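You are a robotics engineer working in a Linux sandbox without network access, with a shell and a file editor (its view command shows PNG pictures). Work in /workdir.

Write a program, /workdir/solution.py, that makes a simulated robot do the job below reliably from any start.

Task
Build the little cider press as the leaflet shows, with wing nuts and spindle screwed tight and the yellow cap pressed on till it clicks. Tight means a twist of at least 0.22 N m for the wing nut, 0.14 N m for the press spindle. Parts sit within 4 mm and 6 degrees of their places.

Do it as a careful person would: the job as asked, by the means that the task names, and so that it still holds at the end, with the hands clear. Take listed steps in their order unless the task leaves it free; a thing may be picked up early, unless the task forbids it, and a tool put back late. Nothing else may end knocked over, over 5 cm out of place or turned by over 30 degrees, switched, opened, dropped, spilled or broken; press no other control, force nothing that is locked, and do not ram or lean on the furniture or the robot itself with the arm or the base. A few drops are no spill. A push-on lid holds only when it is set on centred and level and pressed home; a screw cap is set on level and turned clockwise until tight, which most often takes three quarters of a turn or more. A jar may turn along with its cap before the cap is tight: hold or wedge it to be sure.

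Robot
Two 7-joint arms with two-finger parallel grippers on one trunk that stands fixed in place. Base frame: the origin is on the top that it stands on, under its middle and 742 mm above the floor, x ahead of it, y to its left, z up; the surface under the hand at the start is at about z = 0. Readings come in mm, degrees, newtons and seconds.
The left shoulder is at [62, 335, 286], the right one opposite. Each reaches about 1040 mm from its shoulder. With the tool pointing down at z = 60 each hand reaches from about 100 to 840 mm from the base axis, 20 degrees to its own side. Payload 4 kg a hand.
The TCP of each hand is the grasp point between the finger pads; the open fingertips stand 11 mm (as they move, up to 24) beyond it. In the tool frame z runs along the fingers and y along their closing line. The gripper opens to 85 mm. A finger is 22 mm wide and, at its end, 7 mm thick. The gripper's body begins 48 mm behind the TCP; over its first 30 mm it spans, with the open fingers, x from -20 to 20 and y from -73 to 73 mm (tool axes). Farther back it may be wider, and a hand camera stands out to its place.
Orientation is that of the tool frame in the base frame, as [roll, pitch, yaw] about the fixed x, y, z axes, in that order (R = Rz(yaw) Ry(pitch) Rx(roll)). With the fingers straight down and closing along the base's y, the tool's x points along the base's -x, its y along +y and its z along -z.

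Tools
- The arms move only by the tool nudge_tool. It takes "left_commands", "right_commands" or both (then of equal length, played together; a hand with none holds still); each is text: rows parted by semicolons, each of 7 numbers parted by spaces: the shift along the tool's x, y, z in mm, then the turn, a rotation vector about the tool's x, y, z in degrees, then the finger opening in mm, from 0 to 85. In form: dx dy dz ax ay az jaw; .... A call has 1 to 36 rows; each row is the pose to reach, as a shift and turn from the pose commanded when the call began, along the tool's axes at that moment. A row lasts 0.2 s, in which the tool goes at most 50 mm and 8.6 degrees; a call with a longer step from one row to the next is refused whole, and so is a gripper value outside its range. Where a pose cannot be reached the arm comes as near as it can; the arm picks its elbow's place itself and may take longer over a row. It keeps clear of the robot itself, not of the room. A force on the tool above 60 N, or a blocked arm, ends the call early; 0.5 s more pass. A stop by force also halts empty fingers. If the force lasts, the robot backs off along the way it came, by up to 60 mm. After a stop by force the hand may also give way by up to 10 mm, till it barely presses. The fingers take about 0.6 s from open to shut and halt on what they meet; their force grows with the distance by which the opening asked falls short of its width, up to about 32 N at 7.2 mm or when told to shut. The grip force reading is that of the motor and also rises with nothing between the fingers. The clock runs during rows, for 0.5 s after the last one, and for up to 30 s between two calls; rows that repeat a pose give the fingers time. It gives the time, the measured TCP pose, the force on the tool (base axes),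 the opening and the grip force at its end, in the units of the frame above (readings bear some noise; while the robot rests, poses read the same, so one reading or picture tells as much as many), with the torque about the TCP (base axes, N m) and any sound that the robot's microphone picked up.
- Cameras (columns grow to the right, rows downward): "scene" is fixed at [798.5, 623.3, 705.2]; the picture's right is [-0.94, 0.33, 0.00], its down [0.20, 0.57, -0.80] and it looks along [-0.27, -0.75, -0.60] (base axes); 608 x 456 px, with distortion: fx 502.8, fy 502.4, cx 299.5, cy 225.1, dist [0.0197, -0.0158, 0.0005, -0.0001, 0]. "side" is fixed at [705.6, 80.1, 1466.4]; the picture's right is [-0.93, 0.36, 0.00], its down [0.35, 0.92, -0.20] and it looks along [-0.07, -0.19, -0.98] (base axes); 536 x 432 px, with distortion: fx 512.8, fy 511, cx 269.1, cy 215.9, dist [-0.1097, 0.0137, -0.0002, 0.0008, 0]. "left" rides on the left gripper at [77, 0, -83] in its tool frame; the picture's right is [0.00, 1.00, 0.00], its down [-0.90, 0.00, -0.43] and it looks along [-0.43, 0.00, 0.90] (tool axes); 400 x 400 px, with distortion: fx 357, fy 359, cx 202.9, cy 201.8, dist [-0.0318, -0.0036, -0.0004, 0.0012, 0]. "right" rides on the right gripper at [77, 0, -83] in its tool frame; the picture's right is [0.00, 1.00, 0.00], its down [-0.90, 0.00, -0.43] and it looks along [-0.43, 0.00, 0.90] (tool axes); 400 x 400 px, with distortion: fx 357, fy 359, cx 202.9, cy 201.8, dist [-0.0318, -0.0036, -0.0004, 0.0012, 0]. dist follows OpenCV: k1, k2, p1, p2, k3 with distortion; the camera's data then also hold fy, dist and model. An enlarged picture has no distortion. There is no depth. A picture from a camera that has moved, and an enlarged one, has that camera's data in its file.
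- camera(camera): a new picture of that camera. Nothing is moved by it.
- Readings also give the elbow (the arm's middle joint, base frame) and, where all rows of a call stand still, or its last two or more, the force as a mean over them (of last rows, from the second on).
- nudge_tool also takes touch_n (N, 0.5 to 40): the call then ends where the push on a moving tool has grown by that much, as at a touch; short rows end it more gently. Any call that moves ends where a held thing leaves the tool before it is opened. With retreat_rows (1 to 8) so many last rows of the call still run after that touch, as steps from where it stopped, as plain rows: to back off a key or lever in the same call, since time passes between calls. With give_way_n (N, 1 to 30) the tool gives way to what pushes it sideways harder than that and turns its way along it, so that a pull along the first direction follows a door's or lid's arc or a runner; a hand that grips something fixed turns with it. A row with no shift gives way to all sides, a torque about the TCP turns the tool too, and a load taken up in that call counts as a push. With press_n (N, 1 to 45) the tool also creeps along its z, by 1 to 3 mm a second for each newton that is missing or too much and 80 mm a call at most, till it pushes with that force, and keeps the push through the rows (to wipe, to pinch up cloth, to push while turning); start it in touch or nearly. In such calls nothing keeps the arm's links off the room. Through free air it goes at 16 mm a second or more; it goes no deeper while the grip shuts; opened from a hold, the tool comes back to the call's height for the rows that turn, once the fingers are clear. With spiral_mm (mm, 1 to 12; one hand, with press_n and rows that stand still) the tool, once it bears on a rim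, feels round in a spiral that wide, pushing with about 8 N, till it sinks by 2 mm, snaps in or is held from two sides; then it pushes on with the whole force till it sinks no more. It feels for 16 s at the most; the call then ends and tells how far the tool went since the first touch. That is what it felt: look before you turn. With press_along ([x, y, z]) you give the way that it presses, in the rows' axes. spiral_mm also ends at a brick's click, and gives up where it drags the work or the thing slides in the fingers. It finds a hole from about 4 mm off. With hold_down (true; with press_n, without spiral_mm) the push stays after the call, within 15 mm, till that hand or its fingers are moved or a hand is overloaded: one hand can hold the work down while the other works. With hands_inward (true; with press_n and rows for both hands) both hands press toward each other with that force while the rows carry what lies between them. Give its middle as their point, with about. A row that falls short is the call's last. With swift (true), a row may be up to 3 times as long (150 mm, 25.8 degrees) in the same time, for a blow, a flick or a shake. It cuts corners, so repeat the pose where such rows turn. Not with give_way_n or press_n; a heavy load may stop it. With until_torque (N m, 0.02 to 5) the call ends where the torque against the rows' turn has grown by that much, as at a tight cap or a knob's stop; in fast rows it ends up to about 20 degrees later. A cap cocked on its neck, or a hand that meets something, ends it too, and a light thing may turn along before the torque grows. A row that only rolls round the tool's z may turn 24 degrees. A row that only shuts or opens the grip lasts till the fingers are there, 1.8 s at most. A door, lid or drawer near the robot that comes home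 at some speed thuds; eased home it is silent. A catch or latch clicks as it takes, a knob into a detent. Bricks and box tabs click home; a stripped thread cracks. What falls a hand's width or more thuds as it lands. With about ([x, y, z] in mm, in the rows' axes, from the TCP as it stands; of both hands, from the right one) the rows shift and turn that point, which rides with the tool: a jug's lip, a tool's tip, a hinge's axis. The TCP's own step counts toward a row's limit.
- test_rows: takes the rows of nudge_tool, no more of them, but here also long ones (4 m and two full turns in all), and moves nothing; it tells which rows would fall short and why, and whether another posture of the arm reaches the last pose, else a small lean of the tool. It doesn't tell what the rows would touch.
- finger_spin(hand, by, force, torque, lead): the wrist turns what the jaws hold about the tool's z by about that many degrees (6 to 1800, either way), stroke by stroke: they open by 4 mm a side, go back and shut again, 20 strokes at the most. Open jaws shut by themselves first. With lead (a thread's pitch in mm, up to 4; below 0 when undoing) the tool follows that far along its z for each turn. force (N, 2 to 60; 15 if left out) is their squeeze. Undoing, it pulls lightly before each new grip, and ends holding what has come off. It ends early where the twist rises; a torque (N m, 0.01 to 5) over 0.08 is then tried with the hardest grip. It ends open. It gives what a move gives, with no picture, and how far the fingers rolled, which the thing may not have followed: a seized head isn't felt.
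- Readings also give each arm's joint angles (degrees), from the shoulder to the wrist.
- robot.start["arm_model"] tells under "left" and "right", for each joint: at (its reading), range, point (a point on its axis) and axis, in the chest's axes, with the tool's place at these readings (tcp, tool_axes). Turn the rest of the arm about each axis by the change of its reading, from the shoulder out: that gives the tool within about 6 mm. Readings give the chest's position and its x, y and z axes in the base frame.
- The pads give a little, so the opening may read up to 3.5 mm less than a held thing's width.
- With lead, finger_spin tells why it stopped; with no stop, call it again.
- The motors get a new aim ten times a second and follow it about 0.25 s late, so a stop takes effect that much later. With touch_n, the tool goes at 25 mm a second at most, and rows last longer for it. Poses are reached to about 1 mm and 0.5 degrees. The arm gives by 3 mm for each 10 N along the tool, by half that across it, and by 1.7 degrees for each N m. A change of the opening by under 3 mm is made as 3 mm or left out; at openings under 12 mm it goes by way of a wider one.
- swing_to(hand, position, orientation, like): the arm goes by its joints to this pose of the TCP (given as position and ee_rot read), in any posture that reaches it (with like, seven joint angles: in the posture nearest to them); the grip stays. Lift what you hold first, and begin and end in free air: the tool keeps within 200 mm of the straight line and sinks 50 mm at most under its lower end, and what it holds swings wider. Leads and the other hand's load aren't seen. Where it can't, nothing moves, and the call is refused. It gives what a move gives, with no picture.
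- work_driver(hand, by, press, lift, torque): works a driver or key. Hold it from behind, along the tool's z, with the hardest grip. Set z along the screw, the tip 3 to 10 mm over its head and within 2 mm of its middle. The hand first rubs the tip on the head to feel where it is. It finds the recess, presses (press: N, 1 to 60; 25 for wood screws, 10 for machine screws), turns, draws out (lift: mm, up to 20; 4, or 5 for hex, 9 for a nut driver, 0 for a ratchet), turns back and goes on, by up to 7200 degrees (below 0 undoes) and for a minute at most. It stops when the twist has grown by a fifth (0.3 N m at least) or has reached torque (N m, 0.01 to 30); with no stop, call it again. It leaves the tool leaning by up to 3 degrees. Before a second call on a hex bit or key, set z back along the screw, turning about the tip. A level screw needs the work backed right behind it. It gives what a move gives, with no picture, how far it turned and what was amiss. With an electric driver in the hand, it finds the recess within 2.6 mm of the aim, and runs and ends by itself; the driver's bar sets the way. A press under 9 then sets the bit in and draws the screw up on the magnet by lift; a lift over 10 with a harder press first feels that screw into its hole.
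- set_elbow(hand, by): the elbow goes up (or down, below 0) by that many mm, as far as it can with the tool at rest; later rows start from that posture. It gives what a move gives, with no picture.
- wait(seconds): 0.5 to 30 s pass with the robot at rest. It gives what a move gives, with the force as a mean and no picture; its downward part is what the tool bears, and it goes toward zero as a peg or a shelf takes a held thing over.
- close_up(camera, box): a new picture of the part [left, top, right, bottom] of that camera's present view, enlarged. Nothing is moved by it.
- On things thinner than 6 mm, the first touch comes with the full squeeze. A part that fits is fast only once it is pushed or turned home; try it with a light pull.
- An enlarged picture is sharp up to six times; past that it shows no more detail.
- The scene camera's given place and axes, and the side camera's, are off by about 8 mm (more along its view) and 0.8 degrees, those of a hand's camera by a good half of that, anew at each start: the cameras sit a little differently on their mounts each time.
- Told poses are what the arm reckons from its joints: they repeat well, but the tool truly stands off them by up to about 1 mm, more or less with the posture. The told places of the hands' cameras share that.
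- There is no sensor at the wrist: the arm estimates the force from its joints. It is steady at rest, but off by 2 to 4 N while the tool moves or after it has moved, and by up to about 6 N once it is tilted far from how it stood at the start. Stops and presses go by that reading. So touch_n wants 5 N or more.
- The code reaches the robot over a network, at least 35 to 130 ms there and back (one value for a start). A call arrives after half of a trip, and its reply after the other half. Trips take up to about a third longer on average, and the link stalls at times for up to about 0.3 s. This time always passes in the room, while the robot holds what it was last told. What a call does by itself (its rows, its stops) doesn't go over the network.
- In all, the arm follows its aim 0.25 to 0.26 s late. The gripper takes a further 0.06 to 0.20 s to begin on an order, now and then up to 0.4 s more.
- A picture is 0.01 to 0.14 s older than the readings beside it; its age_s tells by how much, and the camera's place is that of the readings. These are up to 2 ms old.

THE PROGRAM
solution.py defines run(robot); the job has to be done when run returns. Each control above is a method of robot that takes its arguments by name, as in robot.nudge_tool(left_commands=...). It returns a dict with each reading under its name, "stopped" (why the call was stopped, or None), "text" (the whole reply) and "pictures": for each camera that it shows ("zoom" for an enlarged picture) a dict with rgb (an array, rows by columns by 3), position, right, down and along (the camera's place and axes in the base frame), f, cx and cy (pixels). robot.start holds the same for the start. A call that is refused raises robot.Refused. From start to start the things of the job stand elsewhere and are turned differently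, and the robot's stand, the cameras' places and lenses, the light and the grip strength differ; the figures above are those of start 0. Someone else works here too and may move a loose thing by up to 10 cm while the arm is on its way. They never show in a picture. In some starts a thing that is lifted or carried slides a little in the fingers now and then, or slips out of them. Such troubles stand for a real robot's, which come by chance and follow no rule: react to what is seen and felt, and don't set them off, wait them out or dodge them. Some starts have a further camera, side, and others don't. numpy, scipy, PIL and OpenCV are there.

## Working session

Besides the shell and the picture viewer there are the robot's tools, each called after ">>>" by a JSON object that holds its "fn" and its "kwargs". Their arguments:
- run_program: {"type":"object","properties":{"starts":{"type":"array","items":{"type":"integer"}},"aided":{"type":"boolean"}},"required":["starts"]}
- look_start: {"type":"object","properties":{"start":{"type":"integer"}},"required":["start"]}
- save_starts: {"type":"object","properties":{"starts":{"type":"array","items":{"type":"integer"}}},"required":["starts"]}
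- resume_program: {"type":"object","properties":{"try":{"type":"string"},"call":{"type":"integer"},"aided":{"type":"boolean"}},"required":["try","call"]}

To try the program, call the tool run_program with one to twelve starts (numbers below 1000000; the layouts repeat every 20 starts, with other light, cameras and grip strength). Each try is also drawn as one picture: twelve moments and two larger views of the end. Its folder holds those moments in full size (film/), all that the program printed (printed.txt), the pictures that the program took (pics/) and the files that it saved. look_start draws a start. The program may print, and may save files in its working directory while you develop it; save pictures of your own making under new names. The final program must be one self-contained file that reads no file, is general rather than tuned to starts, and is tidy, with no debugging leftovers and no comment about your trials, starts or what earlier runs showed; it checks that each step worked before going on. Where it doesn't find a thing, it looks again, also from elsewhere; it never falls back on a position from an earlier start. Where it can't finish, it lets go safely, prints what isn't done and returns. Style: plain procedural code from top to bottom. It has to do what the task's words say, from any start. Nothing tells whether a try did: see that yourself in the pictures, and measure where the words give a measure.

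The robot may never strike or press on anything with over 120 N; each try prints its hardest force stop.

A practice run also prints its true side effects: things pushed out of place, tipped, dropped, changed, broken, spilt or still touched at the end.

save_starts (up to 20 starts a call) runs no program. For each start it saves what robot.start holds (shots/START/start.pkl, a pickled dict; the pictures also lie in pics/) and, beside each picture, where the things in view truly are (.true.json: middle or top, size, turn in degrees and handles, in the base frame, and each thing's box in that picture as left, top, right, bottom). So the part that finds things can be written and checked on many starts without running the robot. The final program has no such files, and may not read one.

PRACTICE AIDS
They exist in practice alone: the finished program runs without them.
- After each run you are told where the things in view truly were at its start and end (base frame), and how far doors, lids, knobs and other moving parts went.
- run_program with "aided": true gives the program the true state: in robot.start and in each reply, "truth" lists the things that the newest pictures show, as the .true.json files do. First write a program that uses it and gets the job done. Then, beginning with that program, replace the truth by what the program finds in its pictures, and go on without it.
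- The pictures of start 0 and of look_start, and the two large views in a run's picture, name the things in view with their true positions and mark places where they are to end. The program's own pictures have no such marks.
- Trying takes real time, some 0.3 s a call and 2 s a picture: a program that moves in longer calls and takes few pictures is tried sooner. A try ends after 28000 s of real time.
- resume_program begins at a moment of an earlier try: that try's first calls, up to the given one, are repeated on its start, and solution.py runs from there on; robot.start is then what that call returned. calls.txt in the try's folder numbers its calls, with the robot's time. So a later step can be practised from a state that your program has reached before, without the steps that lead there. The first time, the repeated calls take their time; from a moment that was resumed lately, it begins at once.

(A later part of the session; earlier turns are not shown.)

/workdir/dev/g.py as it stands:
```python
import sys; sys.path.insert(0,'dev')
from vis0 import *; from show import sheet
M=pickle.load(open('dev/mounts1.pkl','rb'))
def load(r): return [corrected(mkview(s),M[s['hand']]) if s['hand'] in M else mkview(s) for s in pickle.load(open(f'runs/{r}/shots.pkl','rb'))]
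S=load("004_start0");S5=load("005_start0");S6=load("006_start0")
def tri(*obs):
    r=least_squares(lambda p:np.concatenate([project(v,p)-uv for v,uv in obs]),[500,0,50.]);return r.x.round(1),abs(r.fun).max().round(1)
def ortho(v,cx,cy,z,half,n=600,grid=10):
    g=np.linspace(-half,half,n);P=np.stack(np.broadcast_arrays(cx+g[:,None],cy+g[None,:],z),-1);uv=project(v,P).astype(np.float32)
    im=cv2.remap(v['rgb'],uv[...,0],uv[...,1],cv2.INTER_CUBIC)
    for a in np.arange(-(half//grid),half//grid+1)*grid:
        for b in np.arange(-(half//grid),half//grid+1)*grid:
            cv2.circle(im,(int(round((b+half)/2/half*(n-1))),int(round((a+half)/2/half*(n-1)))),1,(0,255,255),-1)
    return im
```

```bash
cd /workdir; cat src/10_head.py src/20_shapes.py src/30_vision.py
```

```text
"""Builds the little cider press in the leaflet's order.

Poses are 4 x 4 matrices in the base frame, in mm. Parts are found by matching the edges of their
shapes in the hand cameras' pictures; those cameras are first calibrated on the press's own floor.
"""
import cv2
import numpy as np
from scipy.optimize import least_squares
from scipy.spatial import ConvexHull
from scipy.spatial.transform import Rotation

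inv = np.linalg.inv
norm = np.linalg.norm

HANDS = ("left", "right")
SHOULDER = {"left": np.array([62.0, 335.0, 286.0]), "right": np.array([62.0, -335.0, 286.0])}
PARK = {"left": (420.0, 430.0, 340.0), "right": (420.0, -430.0, 340.0)}
ARM_LENGTH, HAND_LENGTH = 735.0, 310.0

# Heights above the table and radii about the press's axis.
BOARD, FLOOR, SOCKET_FLOOR, SHOULDERS, BEAM_TOP, POST_TOP = 12.0, 58.0, 36.0, 170.0, 190.0, 204.0
STAVE_RADIUS, POST_RADIUS = 60.0, 108.0

state = {}


class Trouble(Exception):
    """A step did not work."""


# ---------------------------------------------------------------- poses

def pose(x=0.0, y=0.0, z=0.0, yaw=0.0, pitch=0.0, roll=0.0):
    matrix = np.eye(4)
    matrix[:3, :3] = Rotation.from_euler("xyz", [roll, pitch, yaw], degrees=True).as_matrix()
    matrix[:3, 3] = x, y, z
    return matrix


def twist(six):
    """The pose given by a shift and a rotation vector in degrees."""
    matrix = np.eye(4)
    matrix[:3, :3] = Rotation.from_rotvec(six[3:], degrees=True).as_matrix()
    matrix[:3, 3] = six[:3]
    return matrix


def six_of(matrix):
    return np.r_[matrix[:3, 3], Rotation.from_matrix(matrix[:3, :3]).as_rotvec(degrees=True)]


def yaw_of(matrix):
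    return np.degrees(np.arctan2(-matrix[0, 1], matrix[1, 1]))


def wrapped(angle, period=360.0):
    return (angle + period / 2) % period - period / 2


def moved(matrix, points):
    return points @ matrix[:3, :3].T + matrix[:3, 3]


def raised(matrix, height):
    return pose(z=height) @ matrix


def gap(a, b):
    """The level distance between two poses."""
    return norm(a[:2, 3] - b[:2, 3])


def downward(x, y, z, yaw):
    """A tool pose with the fingers straight down and the camera on the side that yaw points to."""
    return pose(x, y, z, yaw, roll=180)


def heading(tool_pose):
    return wrapped(yaw_of(tool_pose) + 180)


# ---------------------------------------------------------------- shapes
# A shape has convex solids, and marks: edges drawn on faces that look up. Its origin is the middle
# of its underside. An edge point is a row of its place, its direction and its two faces' normals.

def solid(corners, spacing=3.0):
    corners = np.array(corners, float)
    hull = ConvexHull(corners)
    rows = []
    for face, neighbours in enumerate(hull.neighbors):
        for k, other in enumerate(neighbours):
            first, second = hull.equations[[face, other], :3]
            if other > face and first @ second < 0.99999:
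                a, b = corners[np.delete(hull.simplices[face], k)]
                rows += [np.r_[row[:6], first, second] for row in line(a, b, spacing)]
    return {"planes": np.unique(hull.equations.round(5), axis=0), "edges": np.array(rows)}


def line(a, b, spacing=3.0):
    a, b = np.array(a, float), np.array(b, float)
    count = max(1, round(norm(b - a) / spacing))
    return np.array([np.r_[a + (b - a) * (k + 0.5) / count, (b - a) / norm(b - a), 0, 0, 1, 1, 0, 0]
                     for k in range(count)])


def outline(corners, spacing=3.0):
    return np.vstack([line(a, b, spacing) for a, b in zip(corners, np.roll(corners, -1, axis=0))])


def circle(radius, z, x=0.0, y=0.0, sides=None, start=0.0):
    sides = sides or int(np.clip(2 * radius, 24, 72))
    angles = np.radians(start + 360 * np.arange(sides) / sides)
    radius = radius * (1 + 3.3 / sides ** 2) if sides > 12 else radius
    return np.c_[x + radius * np.cos(angles), y + radius * np.sin(angles), np.full(sides, z)]


def oblong(length, width, z, x=0.0, y=0.0):
    return np.array([[x + a * length / 2, y + b * width / 2, z] for a, b in ((1, 1), (-1, 1), (-1, -1), (1, -1))])


def box(length, width, low, high, x=0.0, y=0.0, spacing=3.0):
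    return solid(np.r_[oblong(length, width, low, x, y), oblong(length, width, high, x, y)], spacing)


def turned(*profile, x=0.0, spacing=3.0):
    """A round solid from pairs of radius and height."""
    sides = int(np.clip(2 * profile[0][0], 24, 72))
    return solid(np.vstack([circle(radius, z, x, 0, sides) for radius, z in profile]), spacing)


def shape(solids, marks=(), period=0):
    """period is the turn after which it looks the same, 0 for a round thing."""
    marks = np.vstack([np.zeros((0, 12)), *marks])
    marks[:, 9:] = 0
    edges = np.vstack([marks] + [part["edges"] for part in solids])
    low, high = edges[:, :3].min(axis=0), edges[:, :3].max(axis=0)
    return {"solids": solids, "edges": edges, "period": period, "height": high[2],
            "middle": (low + high) / 2, "radius": norm(edges[:, :3] - (low + high) / 2, axis=1).max()}


def wing(side):
    return solid([[side * x, y, z] for x, z in ((9, 1), (20, 8), (22, 22), (16, 22), (9, 11)) for y in (-1.7, 1.7)], 2)


def decagon(apothem):
    return outline(circle(apothem / np.cos(np.pi / 10), FLOOR - 0.3, sides=10, start=18), 8)


STRIPES = [outline(oblong(80, 2.45, FLOOR, y=15 * k), 8) for k in range(-2, 3)]
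SHAPES = {
    "stripes": shape([], STRIPES, 180),
    "base": shape([], STRIPES + [decagon(53.5), decagon(70), outline(circle(89, 50), 8)], 180),
    "posts": shape([turned(*profile, x=x, spacing=6) for x in (-POST_RADIUS, POST_RADIUS) for profile in (
        ((8, 40), (8, SHOULDERS)), ((5, SHOULDERS), (5, POST_TOP - 1.2), (3.9, POST_TOP)))], period=180),
    "stave": shape([solid(np.vstack([oblong(30, width, z) for width, z in ((8, 0), (12, 2), (12, 103), (8, 105))]), 4)],
                   period=180),
    "hoop": shape([turned((75, 0), (71.5, 23), spacing=6)], [outline(circle(57.8, 23), 6)]),
    "plate": shape([turned((52, 0), (52, 12), spacing=5), turned((8, 12), (8, 54), (5, 58))]),
    "block": shape([box(68, 40, 0, 53.5, spacing=5), turned((15, 53.5), (15, 55.5))], period=180),
    "beam": shape([box(256, 34, 0, 20, spacing=8)],
                  [outline(circle(r, 20, x)) for r, x in ((5.35, -POST_RADIUS), (6.75, 0), (5.35, POST_RADIUS))], 180),
    "nut": shape([turned((10, 0), (10, 11)), wing(1), wing(-1)], [outline(circle(5.3, 11))], 180),
    "spindle": shape([turned((6, 0), (6, 55.5)), turned((15.9, 55.5), (15.9, 71.5)), box(11.8, 11.8, 71.5, 85.7, spacing=2),
                      turned((4, 85.7), (4, 94.2), (2.8, 95.4))], period=90),
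    "handle": shape([box(32, 24, 0, 14, spacing=2.5), box(59, 13, 1, 12, 45.5, spacing=6), box(59, 13, 1, 12, -45.5, spacing=6)],
                    [outline(oblong(13.4, 13.4, 14), 2.5)], 180),
    "cap": shape([turned((11, 0), (11, 13))]),
}


def fingertips(width):
    """How far the fingertips stand beyond the TCP at this opening."""
    return -32.6 + np.sqrt(57.0 ** 2 - (width / 2 - 5.6) ** 2)


def finger_shape(width):
    """The fingers and their links in the tool frame, a little too large."""
    tip, solids = fingertips(width), []
    for side in (-1, 1):
        solids.append(box(24, 10, tip - 40, tip + 1, y=side * (width / 2 + 4.2), spacing=99))
        solids.append(solid(np.r_[oblong(28, 16, tip - 20, y=side * (width / 2 + 8)),
                                  oblong(44, 80, tip - 50, y=side * (width / 2 + 38)),
                                  oblong(44, 80, tip - 90, y=side * (width / 2 + 38))], 99))
    return {"solids": solids}


def hidden(points, eye, things):
    """Which points the things, pairs of shape and pose, hide from the eye."""
    result = np.zeros(len(points), bool)
    for thing, place in things:
        local, source = moved(inv(place), points), moved(inv(place), eye)
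        for part in thing["solids"]:
            normals, offsets = part["planes"][:, :3], part["planes"][:, 3] + 0.3
            start, end = local @ normals.T + offsets, normals @ source + offsets
            cross = start / (start - end + 1e-9)
            enter = np.where(start > 0, np.where(end > 0, 2, cross), 0).max(axis=1)
            leave = np.where((end > 0) & (start <= 0), cross, 1).min(axis=1)
            result |= enter < leave
    return result


def visible_edges(thing, place, view, others=()):
    """The edge points of a thing, in its own frame, that show in the view."""
    edges = thing["edges"]
    to_eye = moved(inv(place), view["pose"][:3, 3]) - edges[:, :3]
    first, second = (np.sum(edges[:, k:k + 3] * to_eye, axis=1) > 0 for k in (6, 9))
    sharp = np.sum(edges[:, 6:9] * edges[:, 9:], axis=1) < 0.9
    edges = edges[(first != second) | (first & sharp)]
    points = moved(place, edges[:, :3])
    shown = in_picture(view, project(view, points))
    edges, points = edges[shown], points[shown]
    return edges[~hidden(points, view["pose"][:3, 3], [(thing, place), *view["fingers"], *others])]


# ---------------------------------------------------------------- pictures

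def project(view, points):
    local = (points - view["pose"][:3, 3]) @ view["pose"][:3, :3]
    return view["f"] * local[..., :2] / np.maximum(local[..., 2:], 1) + view["centre"]


def in_picture(view, pixels):
    return np.all((pixels > 3) & (pixels < np.array(view["image"].shape[1::-1]) - 4), axis=-1)


def sample(image, pixels):
    pixels = pixels.astype(np.float32)
    return cv2.remap(image, pixels[..., 0], pixels[..., 1], cv2.INTER_LINEAR, borderMode=cv2.BORDER_REPLICATE)


def make_view(picture):
    camera = np.eye(4)
    camera[:3, :3] = Rotation.from_matrix(np.array([picture["right"], picture["down"], picture["along"]]).T).as_matrix()
    camera[:3, 3] = picture["position"]
    image = 60 * np.log(cv2.GaussianBlur(picture["rgb"].astype(np.float32), (0, 0), 0.8) + 40)
    return {"pose": camera, "f": picture["f"], "centre": np.array([picture["cx"], picture["cy"]]),
            "rgb": picture["rgb"], "image": image, "fingers": []}


def edge_field(image, blur):
    """Two channels per pixel, the cosine and sine of twice the edge's normal angle; 0 where there is no edge."""
    gx, gy = (cv2.Sobel(image, -1, dx, 1 - dx, scale=0.125) for dx in (1, 0))
    energy = np.sum(gx * gx + gy * gy, axis=2)
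    field = np.dstack([np.sum(gx * gx - gy * gy, axis=2), np.sum(2 * gx * gy, axis=2)])
    nearby = cv2.GaussianBlur(energy, (0, 0), 2.5)
    return cv2.GaussianBlur(field / (0.5 * energy + 0.5 * nearby + 3.0)[..., None], (0, 0), blur)


def picture_edges(view, place, edges):
    """Pixels and unit normals of edge points; place may be a stack of poses."""
    turn = np.swapaxes(place[..., :3, :3], -1, -2)
    points = edges[:, :3] @ turn + place[..., None, :3, 3]
    pixels = project(view, points)
    along = project(view, points + 0.1 * edges[:, 3:6] @ turn) - pixels
    return pixels, along[..., ::-1] * [-1, 1] / (norm(along, axis=-1, keepdims=True) + 1e-9)


def agreement(view, places, edges, blur=0.8):
    """How well edges lie on the picture's edges at each of the places: near 1 if they do, near 0 if not."""
    if ("field", blur) not in view:
        view["field", blur] = edge_field(view["image"], blur)
    pixels, normals = picture_edges(view, places, edges)
    field, nx, ny = sample(view["field", blur], pixels), normals[..., 0], normals[..., 1]
    return (field[..., 0] * (nx * nx - ny * ny) + field[..., 1] * 2 * nx * ny) * in_picture(view, pixels)


def match_quality(views, thing, place, others=()):
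    values = []
    for view in views:
        edges = visible_edges(thing, place, view, others)
        if len(edges):
            values += list(agreement(view, place[None], edges)[0])
    return np.sum(values) / max(len(values), 25)


def edge_matches(view, thing, place, reach, others=()):
    """For each visible edge point, the nearest strong picture edge within reach mm."""
    edges = visible_edges(thing, place, view, others)
    if len(edges) == 0:
        return np.zeros((0, 3)), np.zeros((0, 2)), np.zeros((0, 2)), np.zeros(0)
    pixels, normals = picture_edges(view, place, edges)
    scale = view["f"] / norm(moved(place, edges[:, :3]) - view["pose"][:3, 3], axis=1)
    span = max(2.0, reach * scale.mean())
    steps = np.arange(-np.ceil(span) - 1, np.ceil(span) + 1.01, 0.5)
    grid = pixels[:, None] + normals[:, None] * steps[:, None]
    profile = np.mean([sample(view["image"], grid + k * (normals[:, ::-1] * [1, -1])[:, None]) for k in range(-2, 3)], axis=0)
    slope = norm(profile[:, 2:] - profile[:, :-2], axis=2)
    before, here, after, steps = slope[:, :-2], slope[:, 1:-1], slope[:, 2:], steps[2:-2]
    merit = np.sqrt(here) * (here >= np.maximum(before, after)) * np.exp(-(steps / span) ** 2)
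    best = np.arange(len(edges)), merit.argmax(axis=1)
    offset = steps[best[1]] + 0.25 * (after[best] - before[best]) / (2 * here[best] - before[best] - after[best] + 1e-6)
    good = (merit[best] > 0) & (here[best] > 1.0)
    weight = np.minimum(here[best] / 4, 1) / scale
    return edges[good, :3], (pixels + normals * offset[:, None])[good], normals[good], weight[good]


def misfit(view, place, matches):
    """About the distances in mm between edge points and the picture edges matched to them."""
    points, pixels, normals, weight = matches
    return np.sum((project(view, moved(place, points)) - pixels) * normals, axis=1) * weight


def fit(views, thing, place, freedom, reaches=(2.5, 1.5, 1.0, 0.7), others=(), pivot=None):
    """Refines a pose. freedom is how far it may be off along and about its own axes, at the pivot."""
    pivot = np.eye(4) if pivot is None else pivot
    freedom, change = np.array(freedom, float), np.zeros(6)

    def placed(values):
        return place @ pivot @ twist(values * freedom) @ inv(pivot)

    for reach in reaches:
        matches = [edge_matches(view, thing, placed(change), reach, others) for view in views]
        for _ in range(4):
            errors = np.array([np.concatenate([misfit(view, trial, found) for view, found in zip(views, matches)])
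                               for trial in map(placed, change + np.r_[np.zeros((1, 6)), 0.001 * np.eye(6)])])
            slopes = (errors[1:] - errors[0]) / 0.001
            weights = 1 / (1 + (errors[0] / (0.25 * reach)) ** 2) / 0.6 ** 2
            change -= np.linalg.solve(slopes * weights @ slopes.T + np.eye(6), slopes * weights @ errors[0] + change)
    return placed(change), match_quality(views, thing, placed(change), others)


def level_field(views, z, xs, ys):
    """The views' edge fields laid on the level plane at height z, and how many views show each cell."""
    grid = np.dstack(np.broadcast_arrays(xs[None, :], ys[:, None], z))
    total, count = np.zeros(grid.shape[:2] + (2,), np.float32), np.zeros(grid.shape[:2], np.float32)
    for view in views:
        pixels, eye = project(view, grid), view["pose"][:3, 3]
        shown = in_picture(view, pixels) & (norm(grid[..., :2] - eye[:2], axis=2) < view.get("slant", 1.1) * (eye[2] - z))
        if not shown.any():
            continue
        coarse = grid[::4, ::4]
        behind = hidden(coarse.reshape(-1, 3), eye, view["fingers"]).reshape(coarse.shape[:2])
        shown &= ~np.kron(behind, np.ones((4, 4), bool))[:len(ys), :len(xs)]
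        cell = (xs[1] - xs[0]) * view["f"] / norm(grid[shown].mean(axis=0) - eye) if shown.any() else 1
        image = cv2.GaussianBlur(view["image"], (0, 0), 0.4 * cell) if cell > 1.5 else view["image"]
        total += edge_field(sample(image, pixels), 0.7) * shown[..., None]
        count += shown
    return total, count


def sweep(views, thing, z, centre, span, step, yaws=None, most=1):
    """The best upright poses of a thing that stands at height z within span of the centre, by its top outlines."""
    edges = thing["edges"]
    edges = edges[np.maximum(edges[:, 8], edges[:, 11]) > 0.99]
    edges = edges[~hidden(edges[:, :3] + [0, 0, 0.5], np.array([0, 0, 1e5]), [(thing, np.eye(4))])]
    edges = edges[::1 + len(edges) // 150]
    reach = norm(edges[:, :2], axis=1).max()
    if yaws is None:
        yaws = np.arange(0, thing["period"] or 1, min(15, np.degrees(1.5 * step / reach)))
    cells, margin = 2 * int(span / step) + 1, int(reach / step) + 2
    offsets = step * (np.arange(cells + 2 * margin) - cells // 2 - margin)
    heights = edges[:, 2].round()
    fields = {height: level_field(views, z + height, centre[0] + offsets, centre[1] + offsets) for height in set(heights)}
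    best, best_yaw = np.full((cells, cells), -1.0), np.zeros((cells, cells))
    for yaw in yaws:
        turn = pose(yaw=yaw)[:2, :2]
        places, along = np.round(edges[:, :2] @ turn.T / step).astype(int) + margin, edges[:, 3:5] @ turn.T
        total, count = np.zeros((2, cells, cells), np.float32)
        for (column, row), (ax, ay), height in zip(places, along.astype(np.float32), heights):
            field, shown = (part[row:row + cells, column:column + cells] for part in fields[height])
            total += field[..., 0] * (ay * ay - ax * ax) - field[..., 1] * (2 * ax * ay)
            count += shown
        score = total / (count + 0.4 * len(edges))
        best_yaw[score > best] = yaw
        best = np.maximum(best, score)
    found = []
    for _ in range(most):
        row, column = np.unravel_index(best.argmax(), best.shape)
        found.append(pose(centre[0] + offsets[column + margin], centre[1] + offsets[row + margin], z, best_yaw[row, column]))
        cv2.circle(best, (int(column), int(row)), int(max(9, 0.3 * reach) / step), -1.0, -1)
    return found
```

```bash
cd /workdir; cat dev/lib0.py dev/e5.py dev/t1.py dev/show.py dev/f7.py; ls start0/pics shots/0 shots/0/pics runs/007_start0 runs/007_start0/pics | head -120
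```

```text
import numpy as np, pickle
from scipy.spatial.transform import Rotation as Rot
S={}
def down(yaw,tilt=0):
    return (Rot.from_euler('z',yaw,degrees=True)*Rot.from_euler('x',180,degrees=True)*Rot.from_euler('y',tilt,degrees=True)).as_matrix()
def pose(h):
    return np.array(S['r'][h+'_position'],float), Rot.from_euler('xyz',S['r'][h+'_ee_rot'],degrees=True).as_matrix()
def note(r):
    S['r']={**S.get('r',{}),**r}
    return r
def yaw_of(R): return np.degrees(np.arctan2(R[1,0],R[0,0]))
def go(robot,h,p,R,jaw,step=40,turn=None,**kw):
    p0,R0=pose(h); p=np.array(p,float)
    rv=Rot.from_matrix(R0.T@R).as_rotvec(degrees=True)
    n=int(max(1,np.ceil(np.linalg.norm(p-p0)/step),np.ceil(np.linalg.norm(rv)/8)))
    d=R0.T@(p-p0)
    rows=';'.join(' '.join('%.2f'%v for v in [*(d*k/n),*(rv*k/n),jaw]) for k in range(1,n+1))
    r=note(robot.nudge_tool(**{h+'_commands':rows},**kw))
    q,Q=pose(h)
    if S.get('v') or r['stopped'] or np.linalg.norm(q-p)>3: print('go',h,np.round(p,1),'err',np.round(q-p,1),np.round(Rot.from_matrix(Q@R.T).as_rotvec(degrees=True),2),'j',r[h+'_joint angles'],'F',r[h+'_contact_force'],'w',r[h+'_width'],'t',r['time_s'],r['stopped'],list(r.get('pictures',{})))
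    return r
SHOTS=[]
def shot(robot,h,box=None,tag=''):
    if box is None: r=robot.camera(camera=h); pic=r['pictures'][h]
    else: r=robot.close_up(camera=h,box=box); pic=r['pictures']['zoom']
    hh=h if h in('left','right') else 'left'
    SHOTS.append(dict(pic,tag=tag,hand=h,pose=pose(hh)))
    pickle.dump(SHOTS,open('shots.pkl','wb'))
    return r
CP=np.array([76.6,0,-83.0]); CA=np.array([-0.43,0,0.9028]); CR=np.array([0,1.,0]); CD=np.cross(CA,CR)
def zoom_at(robot,h,pt,rad,tag=''):
    p,R=pose(h); v=R.T@(np.array(pt)-p)-CP
    z=v@CA; u=202.9+357*(v@CR)/z; w=201.8+359*(v@CD)/z; s=max(34,357*rad/z); s=min(s,200)
    u=np.clip(u,s,400-s); w=np.clip(w,s,400-s)
    return shot(robot,h,[int(u-s),int(w-s),int(u-s)+int(2*s),int(w-s)+int(2*s)],tag)
def aim(robot,h,pt,yaw,dist,tilt=0,jaw=85):
    R=down(yaw,tilt); p=np.array(pt)-R@(CP+dist*CA)
    return go(robot,h,p,R,jaw)
def run(robot):
    note(robot.start)
    go(robot,'left',[543,300,340],down(180),85)
    h='right'
    go(robot,h,[490,-300,260],down(270),85)
    p0=None;C=np.zeros(3);np.set_printoptions(suppress=True,precision=2)
    for d in ([0,0,0],[.3,0,0],[.3,0,0],[.3,0,0],[-.3,0,0],[-.3,0,0],[-.3,0,0],[0,.5,0],[0,.5,0],[0,-.5,0],[0,-.5,0],[0,0,30],[0,0,-30],[2,0,0],[-2,0,0],[40,0,0],[-40,0,0],[0,40,0],[0,-40,0],[0,0,20],[0,0,5],[0,0,5],[0,0,-30]):
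        r=note(robot.nudge_tool(right_commands='%f %f %f 0 0 0 85'%tuple(d)));p,R=pose(h)
        if p0 is None: p0,R0=p,R
        C+=d
        r2=note(robot.wait(seconds=.5));p2,R2=pose(h)
        s=''
        if abs(np.array(d)).max()>10:
            pic=robot.camera(camera=h)['pictures'][h];s=pic['position']-p2-R2@CP
        print(d,'e',R0.T@(p-p0)-C,Rot.from_matrix(R0.T@R).as_rotvec(degrees=True),'wait',R0.T@(p2-p),r[h+'_contact_force'],r2[h+'_contact_force'],s)
    print(robot.nudge_tool(right_commands='0 0 0 0 0 0 30')['right_width'],robot.nudge_tool(right_commands='0 0 0 0 0 0 30;0 0 0 0 0 0 30')['text'])
import time,pickle,sys,numpy as np
exec(''.join(open(f'src/{n}.py').read() for n in('10_head','20_shapes','30_vision')))
from show import sheet
np.set_printoptions(suppress=True,precision=2,linewidth=170)
print([round(fingertips(w),1) for w in(85,60,40,30,12,0)],{k:len(v['edges']) for k,v in SHAPES.items()})
def draw(v,thing,P,im=None):
    im=v['rgb'].copy() if im is None else im
    E=visible_edges(thing,P,v)
    for p in project(v,moved(P,E[:,:3])): cv2.circle(im,tuple(np.round(p).astype(int).tolist()),1,(0,255,255),-1)
    return im
out=[]
for s in range(20):
    p=pickle.load(open(f'shots/{s}/start.pkl','rb'))['pictures']['scene']
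    K=np.array([[p['f'],0,p['cx']],[0,p['fy'],p['cy']],[0,0,1]]);v=make_view(dict(p,rgb=cv2.undistort(p['rgb'],K,np.array(p['dist'],float))));v['slant']=4
    t=time.time();c=sweep([v],SHAPES['base'],0,(450,0),450,3,most=3)
    print(s,[(P[:2,3].tolist(),round(yaw_of(P)%180),round(float(match_quality([v],SHAPES['base'],P)),2)) for P in c],round(time.time()-t,1))
import sys,pickle,numpy as np
from PIL import Image,ImageDraw
def sheet(ims,labels,out,cols,size=None):
    ims=[Image.fromarray(np.asarray(i)) for i in ims]
    if size: ims=[i.resize((size,int(size*i.height/i.width)),Image.LANCZOS) for i in ims]
    w=max(i.width for i in ims);h=max(i.height for i in ims)
    W=Image.new('RGB',(w*cols,h*((len(ims)+cols-1)//cols)))
    for k,i in enumerate(ims):
        ImageDraw.Draw(i).text((3,3),str(labels[k]),fill=(0,255,255))
        W.paste(i,((k%cols)*w,(k//cols)*h))
    W.save(out)
if __name__=='__main__':
    S=pickle.load(open(sys.argv[1]+'/shots.pkl','rb'))
    sel=[(i,s) for i,s in enumerate(S) if any(s['tag'].startswith(t) or t==str(i) for t in sys.argv[4:])]
    sheet([s['rgb'] for i,s in sel],[f"{i} {s['tag']}" for i,s in sel],'dev/m.png',int(sys.argv[2]),int(sys.argv[3]))
from g import *
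ALL=S+S5+S6
def sel(*t): return [v for v in ALL if any(v['tag'].startswith(k) for k in t)]
out=[]
def show(V,m,X,idx): out.extend(draw(*m(X,V[i])) for i in idx)
# posts
def mp(X,v):
    sg=-1 if v['tag'].startswith('postb') else 1
    x,y=X['x'],X['y']+sg*X['d']+(-1.1 if v['hand']=='right' else 0)
    return v,np.vstack([ring(X['rt'],X['zt'],20,x,y),sides(v,x,y,X['rs'],X['zs']+8,X['zt']-4),sides(v,x,y,X['rp'],X['zs']-40,X['zs']-3),near(v,x,y,X['rp']-.5,X['zs'],12,70)])
V=[v for v in S6 if v['tag'].startswith('post')]+[S5[10],S5[11],S5[30],S5[31]]
X=fit(V,mp,dict(x=455,y=-145,d=108,rt=3.8,zt=204,rs=5,zs=167,rp=8),(14,10,6,4,3));show(V,mp,X,(0,1,9,16))
def mh(X,v): return v,np.vstack([ring(X['ro'],X['z'],48,X['x'],X['y']),near(v,X['x'],X['y'],X['ri'],X['z'],24,90),near(v,X['x'],X['y'],X['rb'],12,16,50),near(v,X['x'],X['y'],X['ri'],X['zl'],12,40,True)])
V=sel('hoop');X=fit(V,mh,dict(x=430,y=-436.2,z=35,ro=75,ri=59,rb=75.5,zl=31),(8,5,3,3));show(V,mh,X,(2,5))
def ms(X,v):
    x,y=X['x'],X['y']
    return v,np.vstack([ring(X['rh'],X['zh'],30,x,y),ring(X['rt'],X['zt'],16,x,y),near(v,x,y,X['rh'],X['zb'],12,60),placed(rect(X['s'],X['s'],X['zq'],3,3),x,y,0),sides(v,x,y,X['rp'],X['zq']+3,X['zt']-2,3),near(v,x,y,X['ro'],X['zo'],12,70),near(v,x,y,X['ro'],12,12,70)])
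V=[v for v in S+S6 if v['tag'].startswith('spindle')]+[S5[51]]
X=fit(V,ms,dict(x=605.3,y=55,rh=15,zh=84,rt=2.8,zt=108,zb=68,s=11,zq=98,rp=4,ro=17,zo=49),(10,6,4,3));show(V,ms,X,(4,5,6,7))
def mn(X,v): return v,np.vstack([ring(X['ro'],X['z'],30,X['x'],X['y']),ring(X['ri'],X['z'],30,X['x'],X['y'])]+[placed(rect(X['l'],X['t'],X['zw'],2,1,s*X['w']),X['x'],X['y'],90) for s in(1,-1)])
V=[v for v in S+S6 if v['tag'].startswith('nut')]+[S5[50]]
X=fit(V,mn,dict(x=605.3,y=130,z=24,ro=10,ri=5.5,l=6,t=3.5,zw=35,w=19),(10,6,4,3));show(V,mn,X,(4,5))
def mc(X,v): return v,np.vstack([ring(X['r'],X['z'],30,X['x'],X['y']),near(v,X['x'],X['y'],X['rb'],12,12,70)])
V=[v for v in S+S6 if v['tag'].startswith('cap')][:5]+[S5[52]]
X=fit(V,mc,dict(x=515.3,y=245,z=27,r=10,rb=10),(12,8,5,4,3));show(V,mc,X,(4,5))
def mpl(X,v): return v,np.vstack([ring(52,X['z'],40,X['x'],X['y']),ring(X['rt'],X['zt'],16,X['x'],X['y']),sides(v,X['x'],X['y'],X['rs'],30,62)])
V=sel('plate')[:3]+[S5[54]];X=fit(V,mpl,dict(x=410.3,y=85,z=24,rt=4.5,zt=70,rs=8),(6,4,3));show(V,mpl,X,(0,))
def mha(X,v): return v,placed(np.vstack([rect(X['h'],X['h'],26,4,4),rect(X['l'],24,26,4,4)]),X['x'],X['y'],90)
V=[v for v in S6 if v['tag'].startswith('handle')]+[S5[53]];X=fit(V,mha,dict(x=515.3,y=115,h=13,l=32),(10,6,4,3));show(V,mha,X,(0,))
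sheet(out,range(20),'dev/m.png',4)
runs/007_start0:
calls.txt
film
film.png
pics
printed.txt
solution.py

runs/007_start0/pics:
000_left.json
000_left.png
000_right.json
000_right.png
000_scene.json
000_scene.png
000_side.json
000_side.png
032_right.json
032_right.png
035_right.json
035_right.png
043_right.json
043_right.png
046_right.json
046_right.png
050_right.json
050_right.png
053_right.json
053_right.png
056_right.json
056_right.png
064_right.json
064_right.png

shots/0:
pics
start.pkl

shots/0/pics:
000_left.json
000_left.png
000_left.true.json
000_right.json
000_right.png
000_right.true.json
000_scene.json
000_scene.png
000_scene.true.json
000_side.json
000_side.png
000_side.true.json

start0/pics:
000_left.json
000_left.png
000_right.json
000_right.png
000_scene.json
000_scene.png
000_side.json
000_side.png
```

View /workdir/start0/pics/000_scene.png

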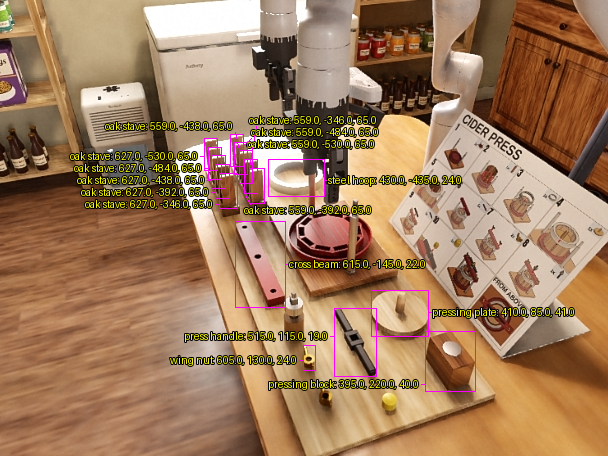

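```bash
cd /workdir; python3 - <<'E'
import pickle,numpy as np
s=pickle.load(open('shots/3/start.pkl','rb'))
for k,v in s.items():
    if k not in('pictures','text','arm_model'): print(k,v)
print({k:v for k,v in s['pictures']['left'].items() if k!='rgb'})
print([ (j['at'],j['range']) for j in s['arm_model']['left']['joints']] if 'joints' in s['arm_model']['left'] else s['arm_model']['left'])
S=pickle.load(open('runs/006_start0/shots.pkl','rb'))
for x in S[:2]: print({k:v for k,v in x.items() if k!='rgb'})
print([x['tag'] for x in S])
S=pickle.load(open('runs/004_start0/shots.pkl','rb'));print([x['tag'] for x in S])
E
cat runs/007_start0/calls.txt | head -8; cat shots/0/pics/000_scene.true.json | head -c 1200
```

```text
stopped None
time_s 0.0
left_position [425.0, 177.2, 293.9]
left_ee_rot [180.0, 0.1, 180.0]
left_contact_force [0.0, 0.0, 0.0]
left_ft_torque [0.0, 0.0, 0.0]
left_width 85.1
left_grasp_force 0.0
left_joint angles [-17.8, 21.5, -56.3, 92.8, 18.4, 75.6, 138.6]
left_elbow [199.2, 383.1, 679.1]
right_position [476.8, -262.8, 338.9]
right_ee_rot [-180.0, 0.1, -180.0]
right_contact_force [0.0, 0.0, 0.0]
right_ft_torque [0.0, 0.0, 0.0]
right_width 85.1
right_grasp_force 0.0
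right_joint angles [-27.3, 23.4, -55.1, 81.5, 19.1, 84.8, 152.8]
right_elbow [200.0, -410.9, 674.1]
chest position [-0.1, -0.0, 285.8]
chest axes [[1.0, 0.0002, 0.0], [-0.0002, 1.0, 0.0], [0.0, 0.0, 1.0]]
{'position': array([346.8, 177.6, 377. ]), 'right': array([-1.e-03,  1.e+00, -6.e-04]), 'down': array([0.9014, 0.0012, 0.4331]), 'along': array([ 4.331e-01, -1.000e-04, -9.014e-01]), 'f': 357.0, 'cx': 202.9, 'cy': 201.8, 'fy': 359.0, 'dist': array([-0.0318, -0.0036, -0.0004,  0.0012,  0.    ]), 'model': 'radial', 'age_s': 0.046}
{'at': [-17.79, 21.48, -56.35, 92.77, 18.37, 75.58, 138.65], 'range': [[-175.0, 175.0], [-126.0, 126.0], [-175.0, 175.0], [2.0, 145.0], [-175.0, 175.0], [-117.0, 117.0], [-175.0, 175.0]], 'point': [[60.0, 330.0, -128.3], [58.4, 335.1, 0.0], [129.8, 364.7, 195.8], [199.5, 383.4, 393.5], [347.5, 245.2, 343.8], [424.5, 177.3, 317.6], [424.6, 177.1, 150.2]], 'axis': [[0.0, 0.0, -1.0], [-0.3056, 0.9522, 0.0], [0.3487, 0.1119, 0.9305], [0.5682, 0.7643, -0.3048], [0.7277, -0.6397, -0.2476], [0.6603, 0.751, 0.0005], [0.0014, -0.0006, -1.0]], 'slides': [False, False, False, False, False, False, False], 'tcp': [424.8, 177.0, 8.1], 'tool_axes': [[-1.0, -0.0005, -0.0014], [-0.0005, 1.0, -0.0006], [0.0014, -0.0006, -1.0]]}
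{'position': array([ 395.5, -222.8,  343.5]), 'right': array([-1.0e+00,  8.0e-04,  1.7e-03]), 'down': array([0.0014, 0.9029, 0.4298]), 'along': array([-0.0012,  0.4298, -0.9029]), 'f': 959.4, 'cx': 402.4, 'cy': 381.8, 'age_s': 0.077, 'tag': 'basef270', 'hand': 'right', 'pose': (array([ 394.8, -145. ,  260.2]), array([[ 1.74532837e-03, -9.99998477e-01, -1.22464493e-16],
       [-9.99998477e-01, -1.74532837e-03, -2.13741080e-19],
       [ 0.00000000e+00,  1.22464680e-16, -1.00000000e+00]]))}
{'position': array([ 395.6, -222.9,  343.5]), 'right': array([-1.    ,  0.0017,  0.0017]), 'down': array([0.0022, 0.9028, 0.4301]), 'along': array([-8.000e-04,  4.301e-01, -9.028e-01]), 'f': 1230.4, 'cx': 548.2, 'cy': -289.3, 'age_s': 0.067, 'tag': 'post270', 'hand': 'right', 'pose': (array([ 394.8, -145. ,  260.2]), array([[ 1.74532837e-03, -9.99998477e-01, -1.22464493e-16],
       [-9.99998477e-01, -1.74532837e-03, -2.13741080e-19],
       [ 0.00000000e+00,  1.22464680e-16, -1.00000000e+00]]))}
['basef270', 'post270', 'postb270', 'basef330', 'post330', 'postb330', 'basef390', 'post390', 'postb390', 'basef450', 'post450', 'postb450', 'basen450', 'basen390', 'basen330', 'basen270', 'hoop270', 'hoop360', 'hoop450', 'stave360', 'rack360', 'stave270', 'rack270', 'stave180', 'rack180', 'basef220', 'post220', 'postb220', 'basef280', 'post280', 'postb280', 'basef340', 'post340', 'postb340', 'basef400', 'post400', 'postb400', 'basen400', 'basen340', 'basen280', 'basen220', 'spindle180', 'nut180', 'handle180', 'spindle270', 'nut270', 'handle270', 'spindle360', 'nut360', 'handle360', 'cap85', 'fingers85', 'grip85', 'cap30', 'fingers30', 'grip30', 'cap0', 'fingers0', 'grip0']
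['base180', 'all180', 'sock180', 'base240', 'post240', 'base300', 'all300', 'post300', 'base360', 'sock360', 'base420', 'all420', 'postb420', 'base470', 'postb470', 'hoop450', 'hoop360', 'hoop270', 'hoop180', 'rack180', 'stave180', 'rack270', 'stave270', 'rack360', 'stave360', 'nut180', 'spindle180', 'handle180', 'cap180', 'lall180', 'nut270', 'spindle270', 'handle270', 'cap270', 'lall270', 'nut360', 'spindle360', 'handle360', 'cap360', 'lall360', 'nut430', 'spindle430', 'handle430', 'cap430', 'lall430', 'plate430', 'block430', 'lall430', 'plate360', 'block360', 'lall360', 'plate270', 'block270', 'lall270']
1 2.3 s nudge_tool
2 5.3 s nudge_tool
3 6.1 s nudge_tool
4 7.2 s wait
5 8.0 s nudge_tool
6 9.1 s wait
7 9.9 s nudge_tool
8 11.0 s wait
{"time_s": 0.0, "things": [{"name": "oak stave", "centre": [627.0, -530.0, 65.0], "size": [12.0, 30.0, 105.0], "yaw": 90.0, "tilt": 0, "foot_top_z": [12.0, 117.0], "box": [204, 138, 217, 170]}, {"name": "oak stave", "centre": [627.0, -484.0, 65.0], "size": [12.0, 30.0, 105.0], "yaw": 90.0, "tilt": 0, "foot_top_z": [12.0, 117.0], "box": [208, 147, 221, 179]}, {"name": "oak stave", "centre": [627.0, -438.0, 65.0], "size": [12.0, 30.0, 105.0], "yaw": 90.0, "tilt": 0, "foot_top_z": [12.0, 117.0], "box": [211, 155, 225, 188]}, {"name": "oak stave", "centre": [627.0, -392.0, 65.0], "size": [12.0, 30.0, 105.0], "yaw": 90.0, "tilt": 0, "foot_top_z": [12.0, 117.0], "box": [215, 164, 229, 198]}, {"name": "oak stave", "centre": [627.0, -346.0, 65.0], "size": [12.0, 30.0, 105.0], "yaw": 90.0, "tilt": 0, "foot_top_z": [12.0, 117.0], "box": [219, 173, 237, 208]}, {"name": "oak stave", "centre": [559.0, -530.0, 65.0], "size": [12.0, 30.0, 105.0], "yaw": 90.0, "tilt": 0, "foot_top_z": [12.0, 117.0], "box": [230, 134, 243, 166]}, {"name": "oak stave",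 "centre": [559.0, -484.0, 65.0], "size": [12.0, 30.0, 105.0], "yaw": 90.0, "tilt": 0, "foot_top_z": [12.0, 117.0], "box": [234, 142, 247, 174]}, {"na
```

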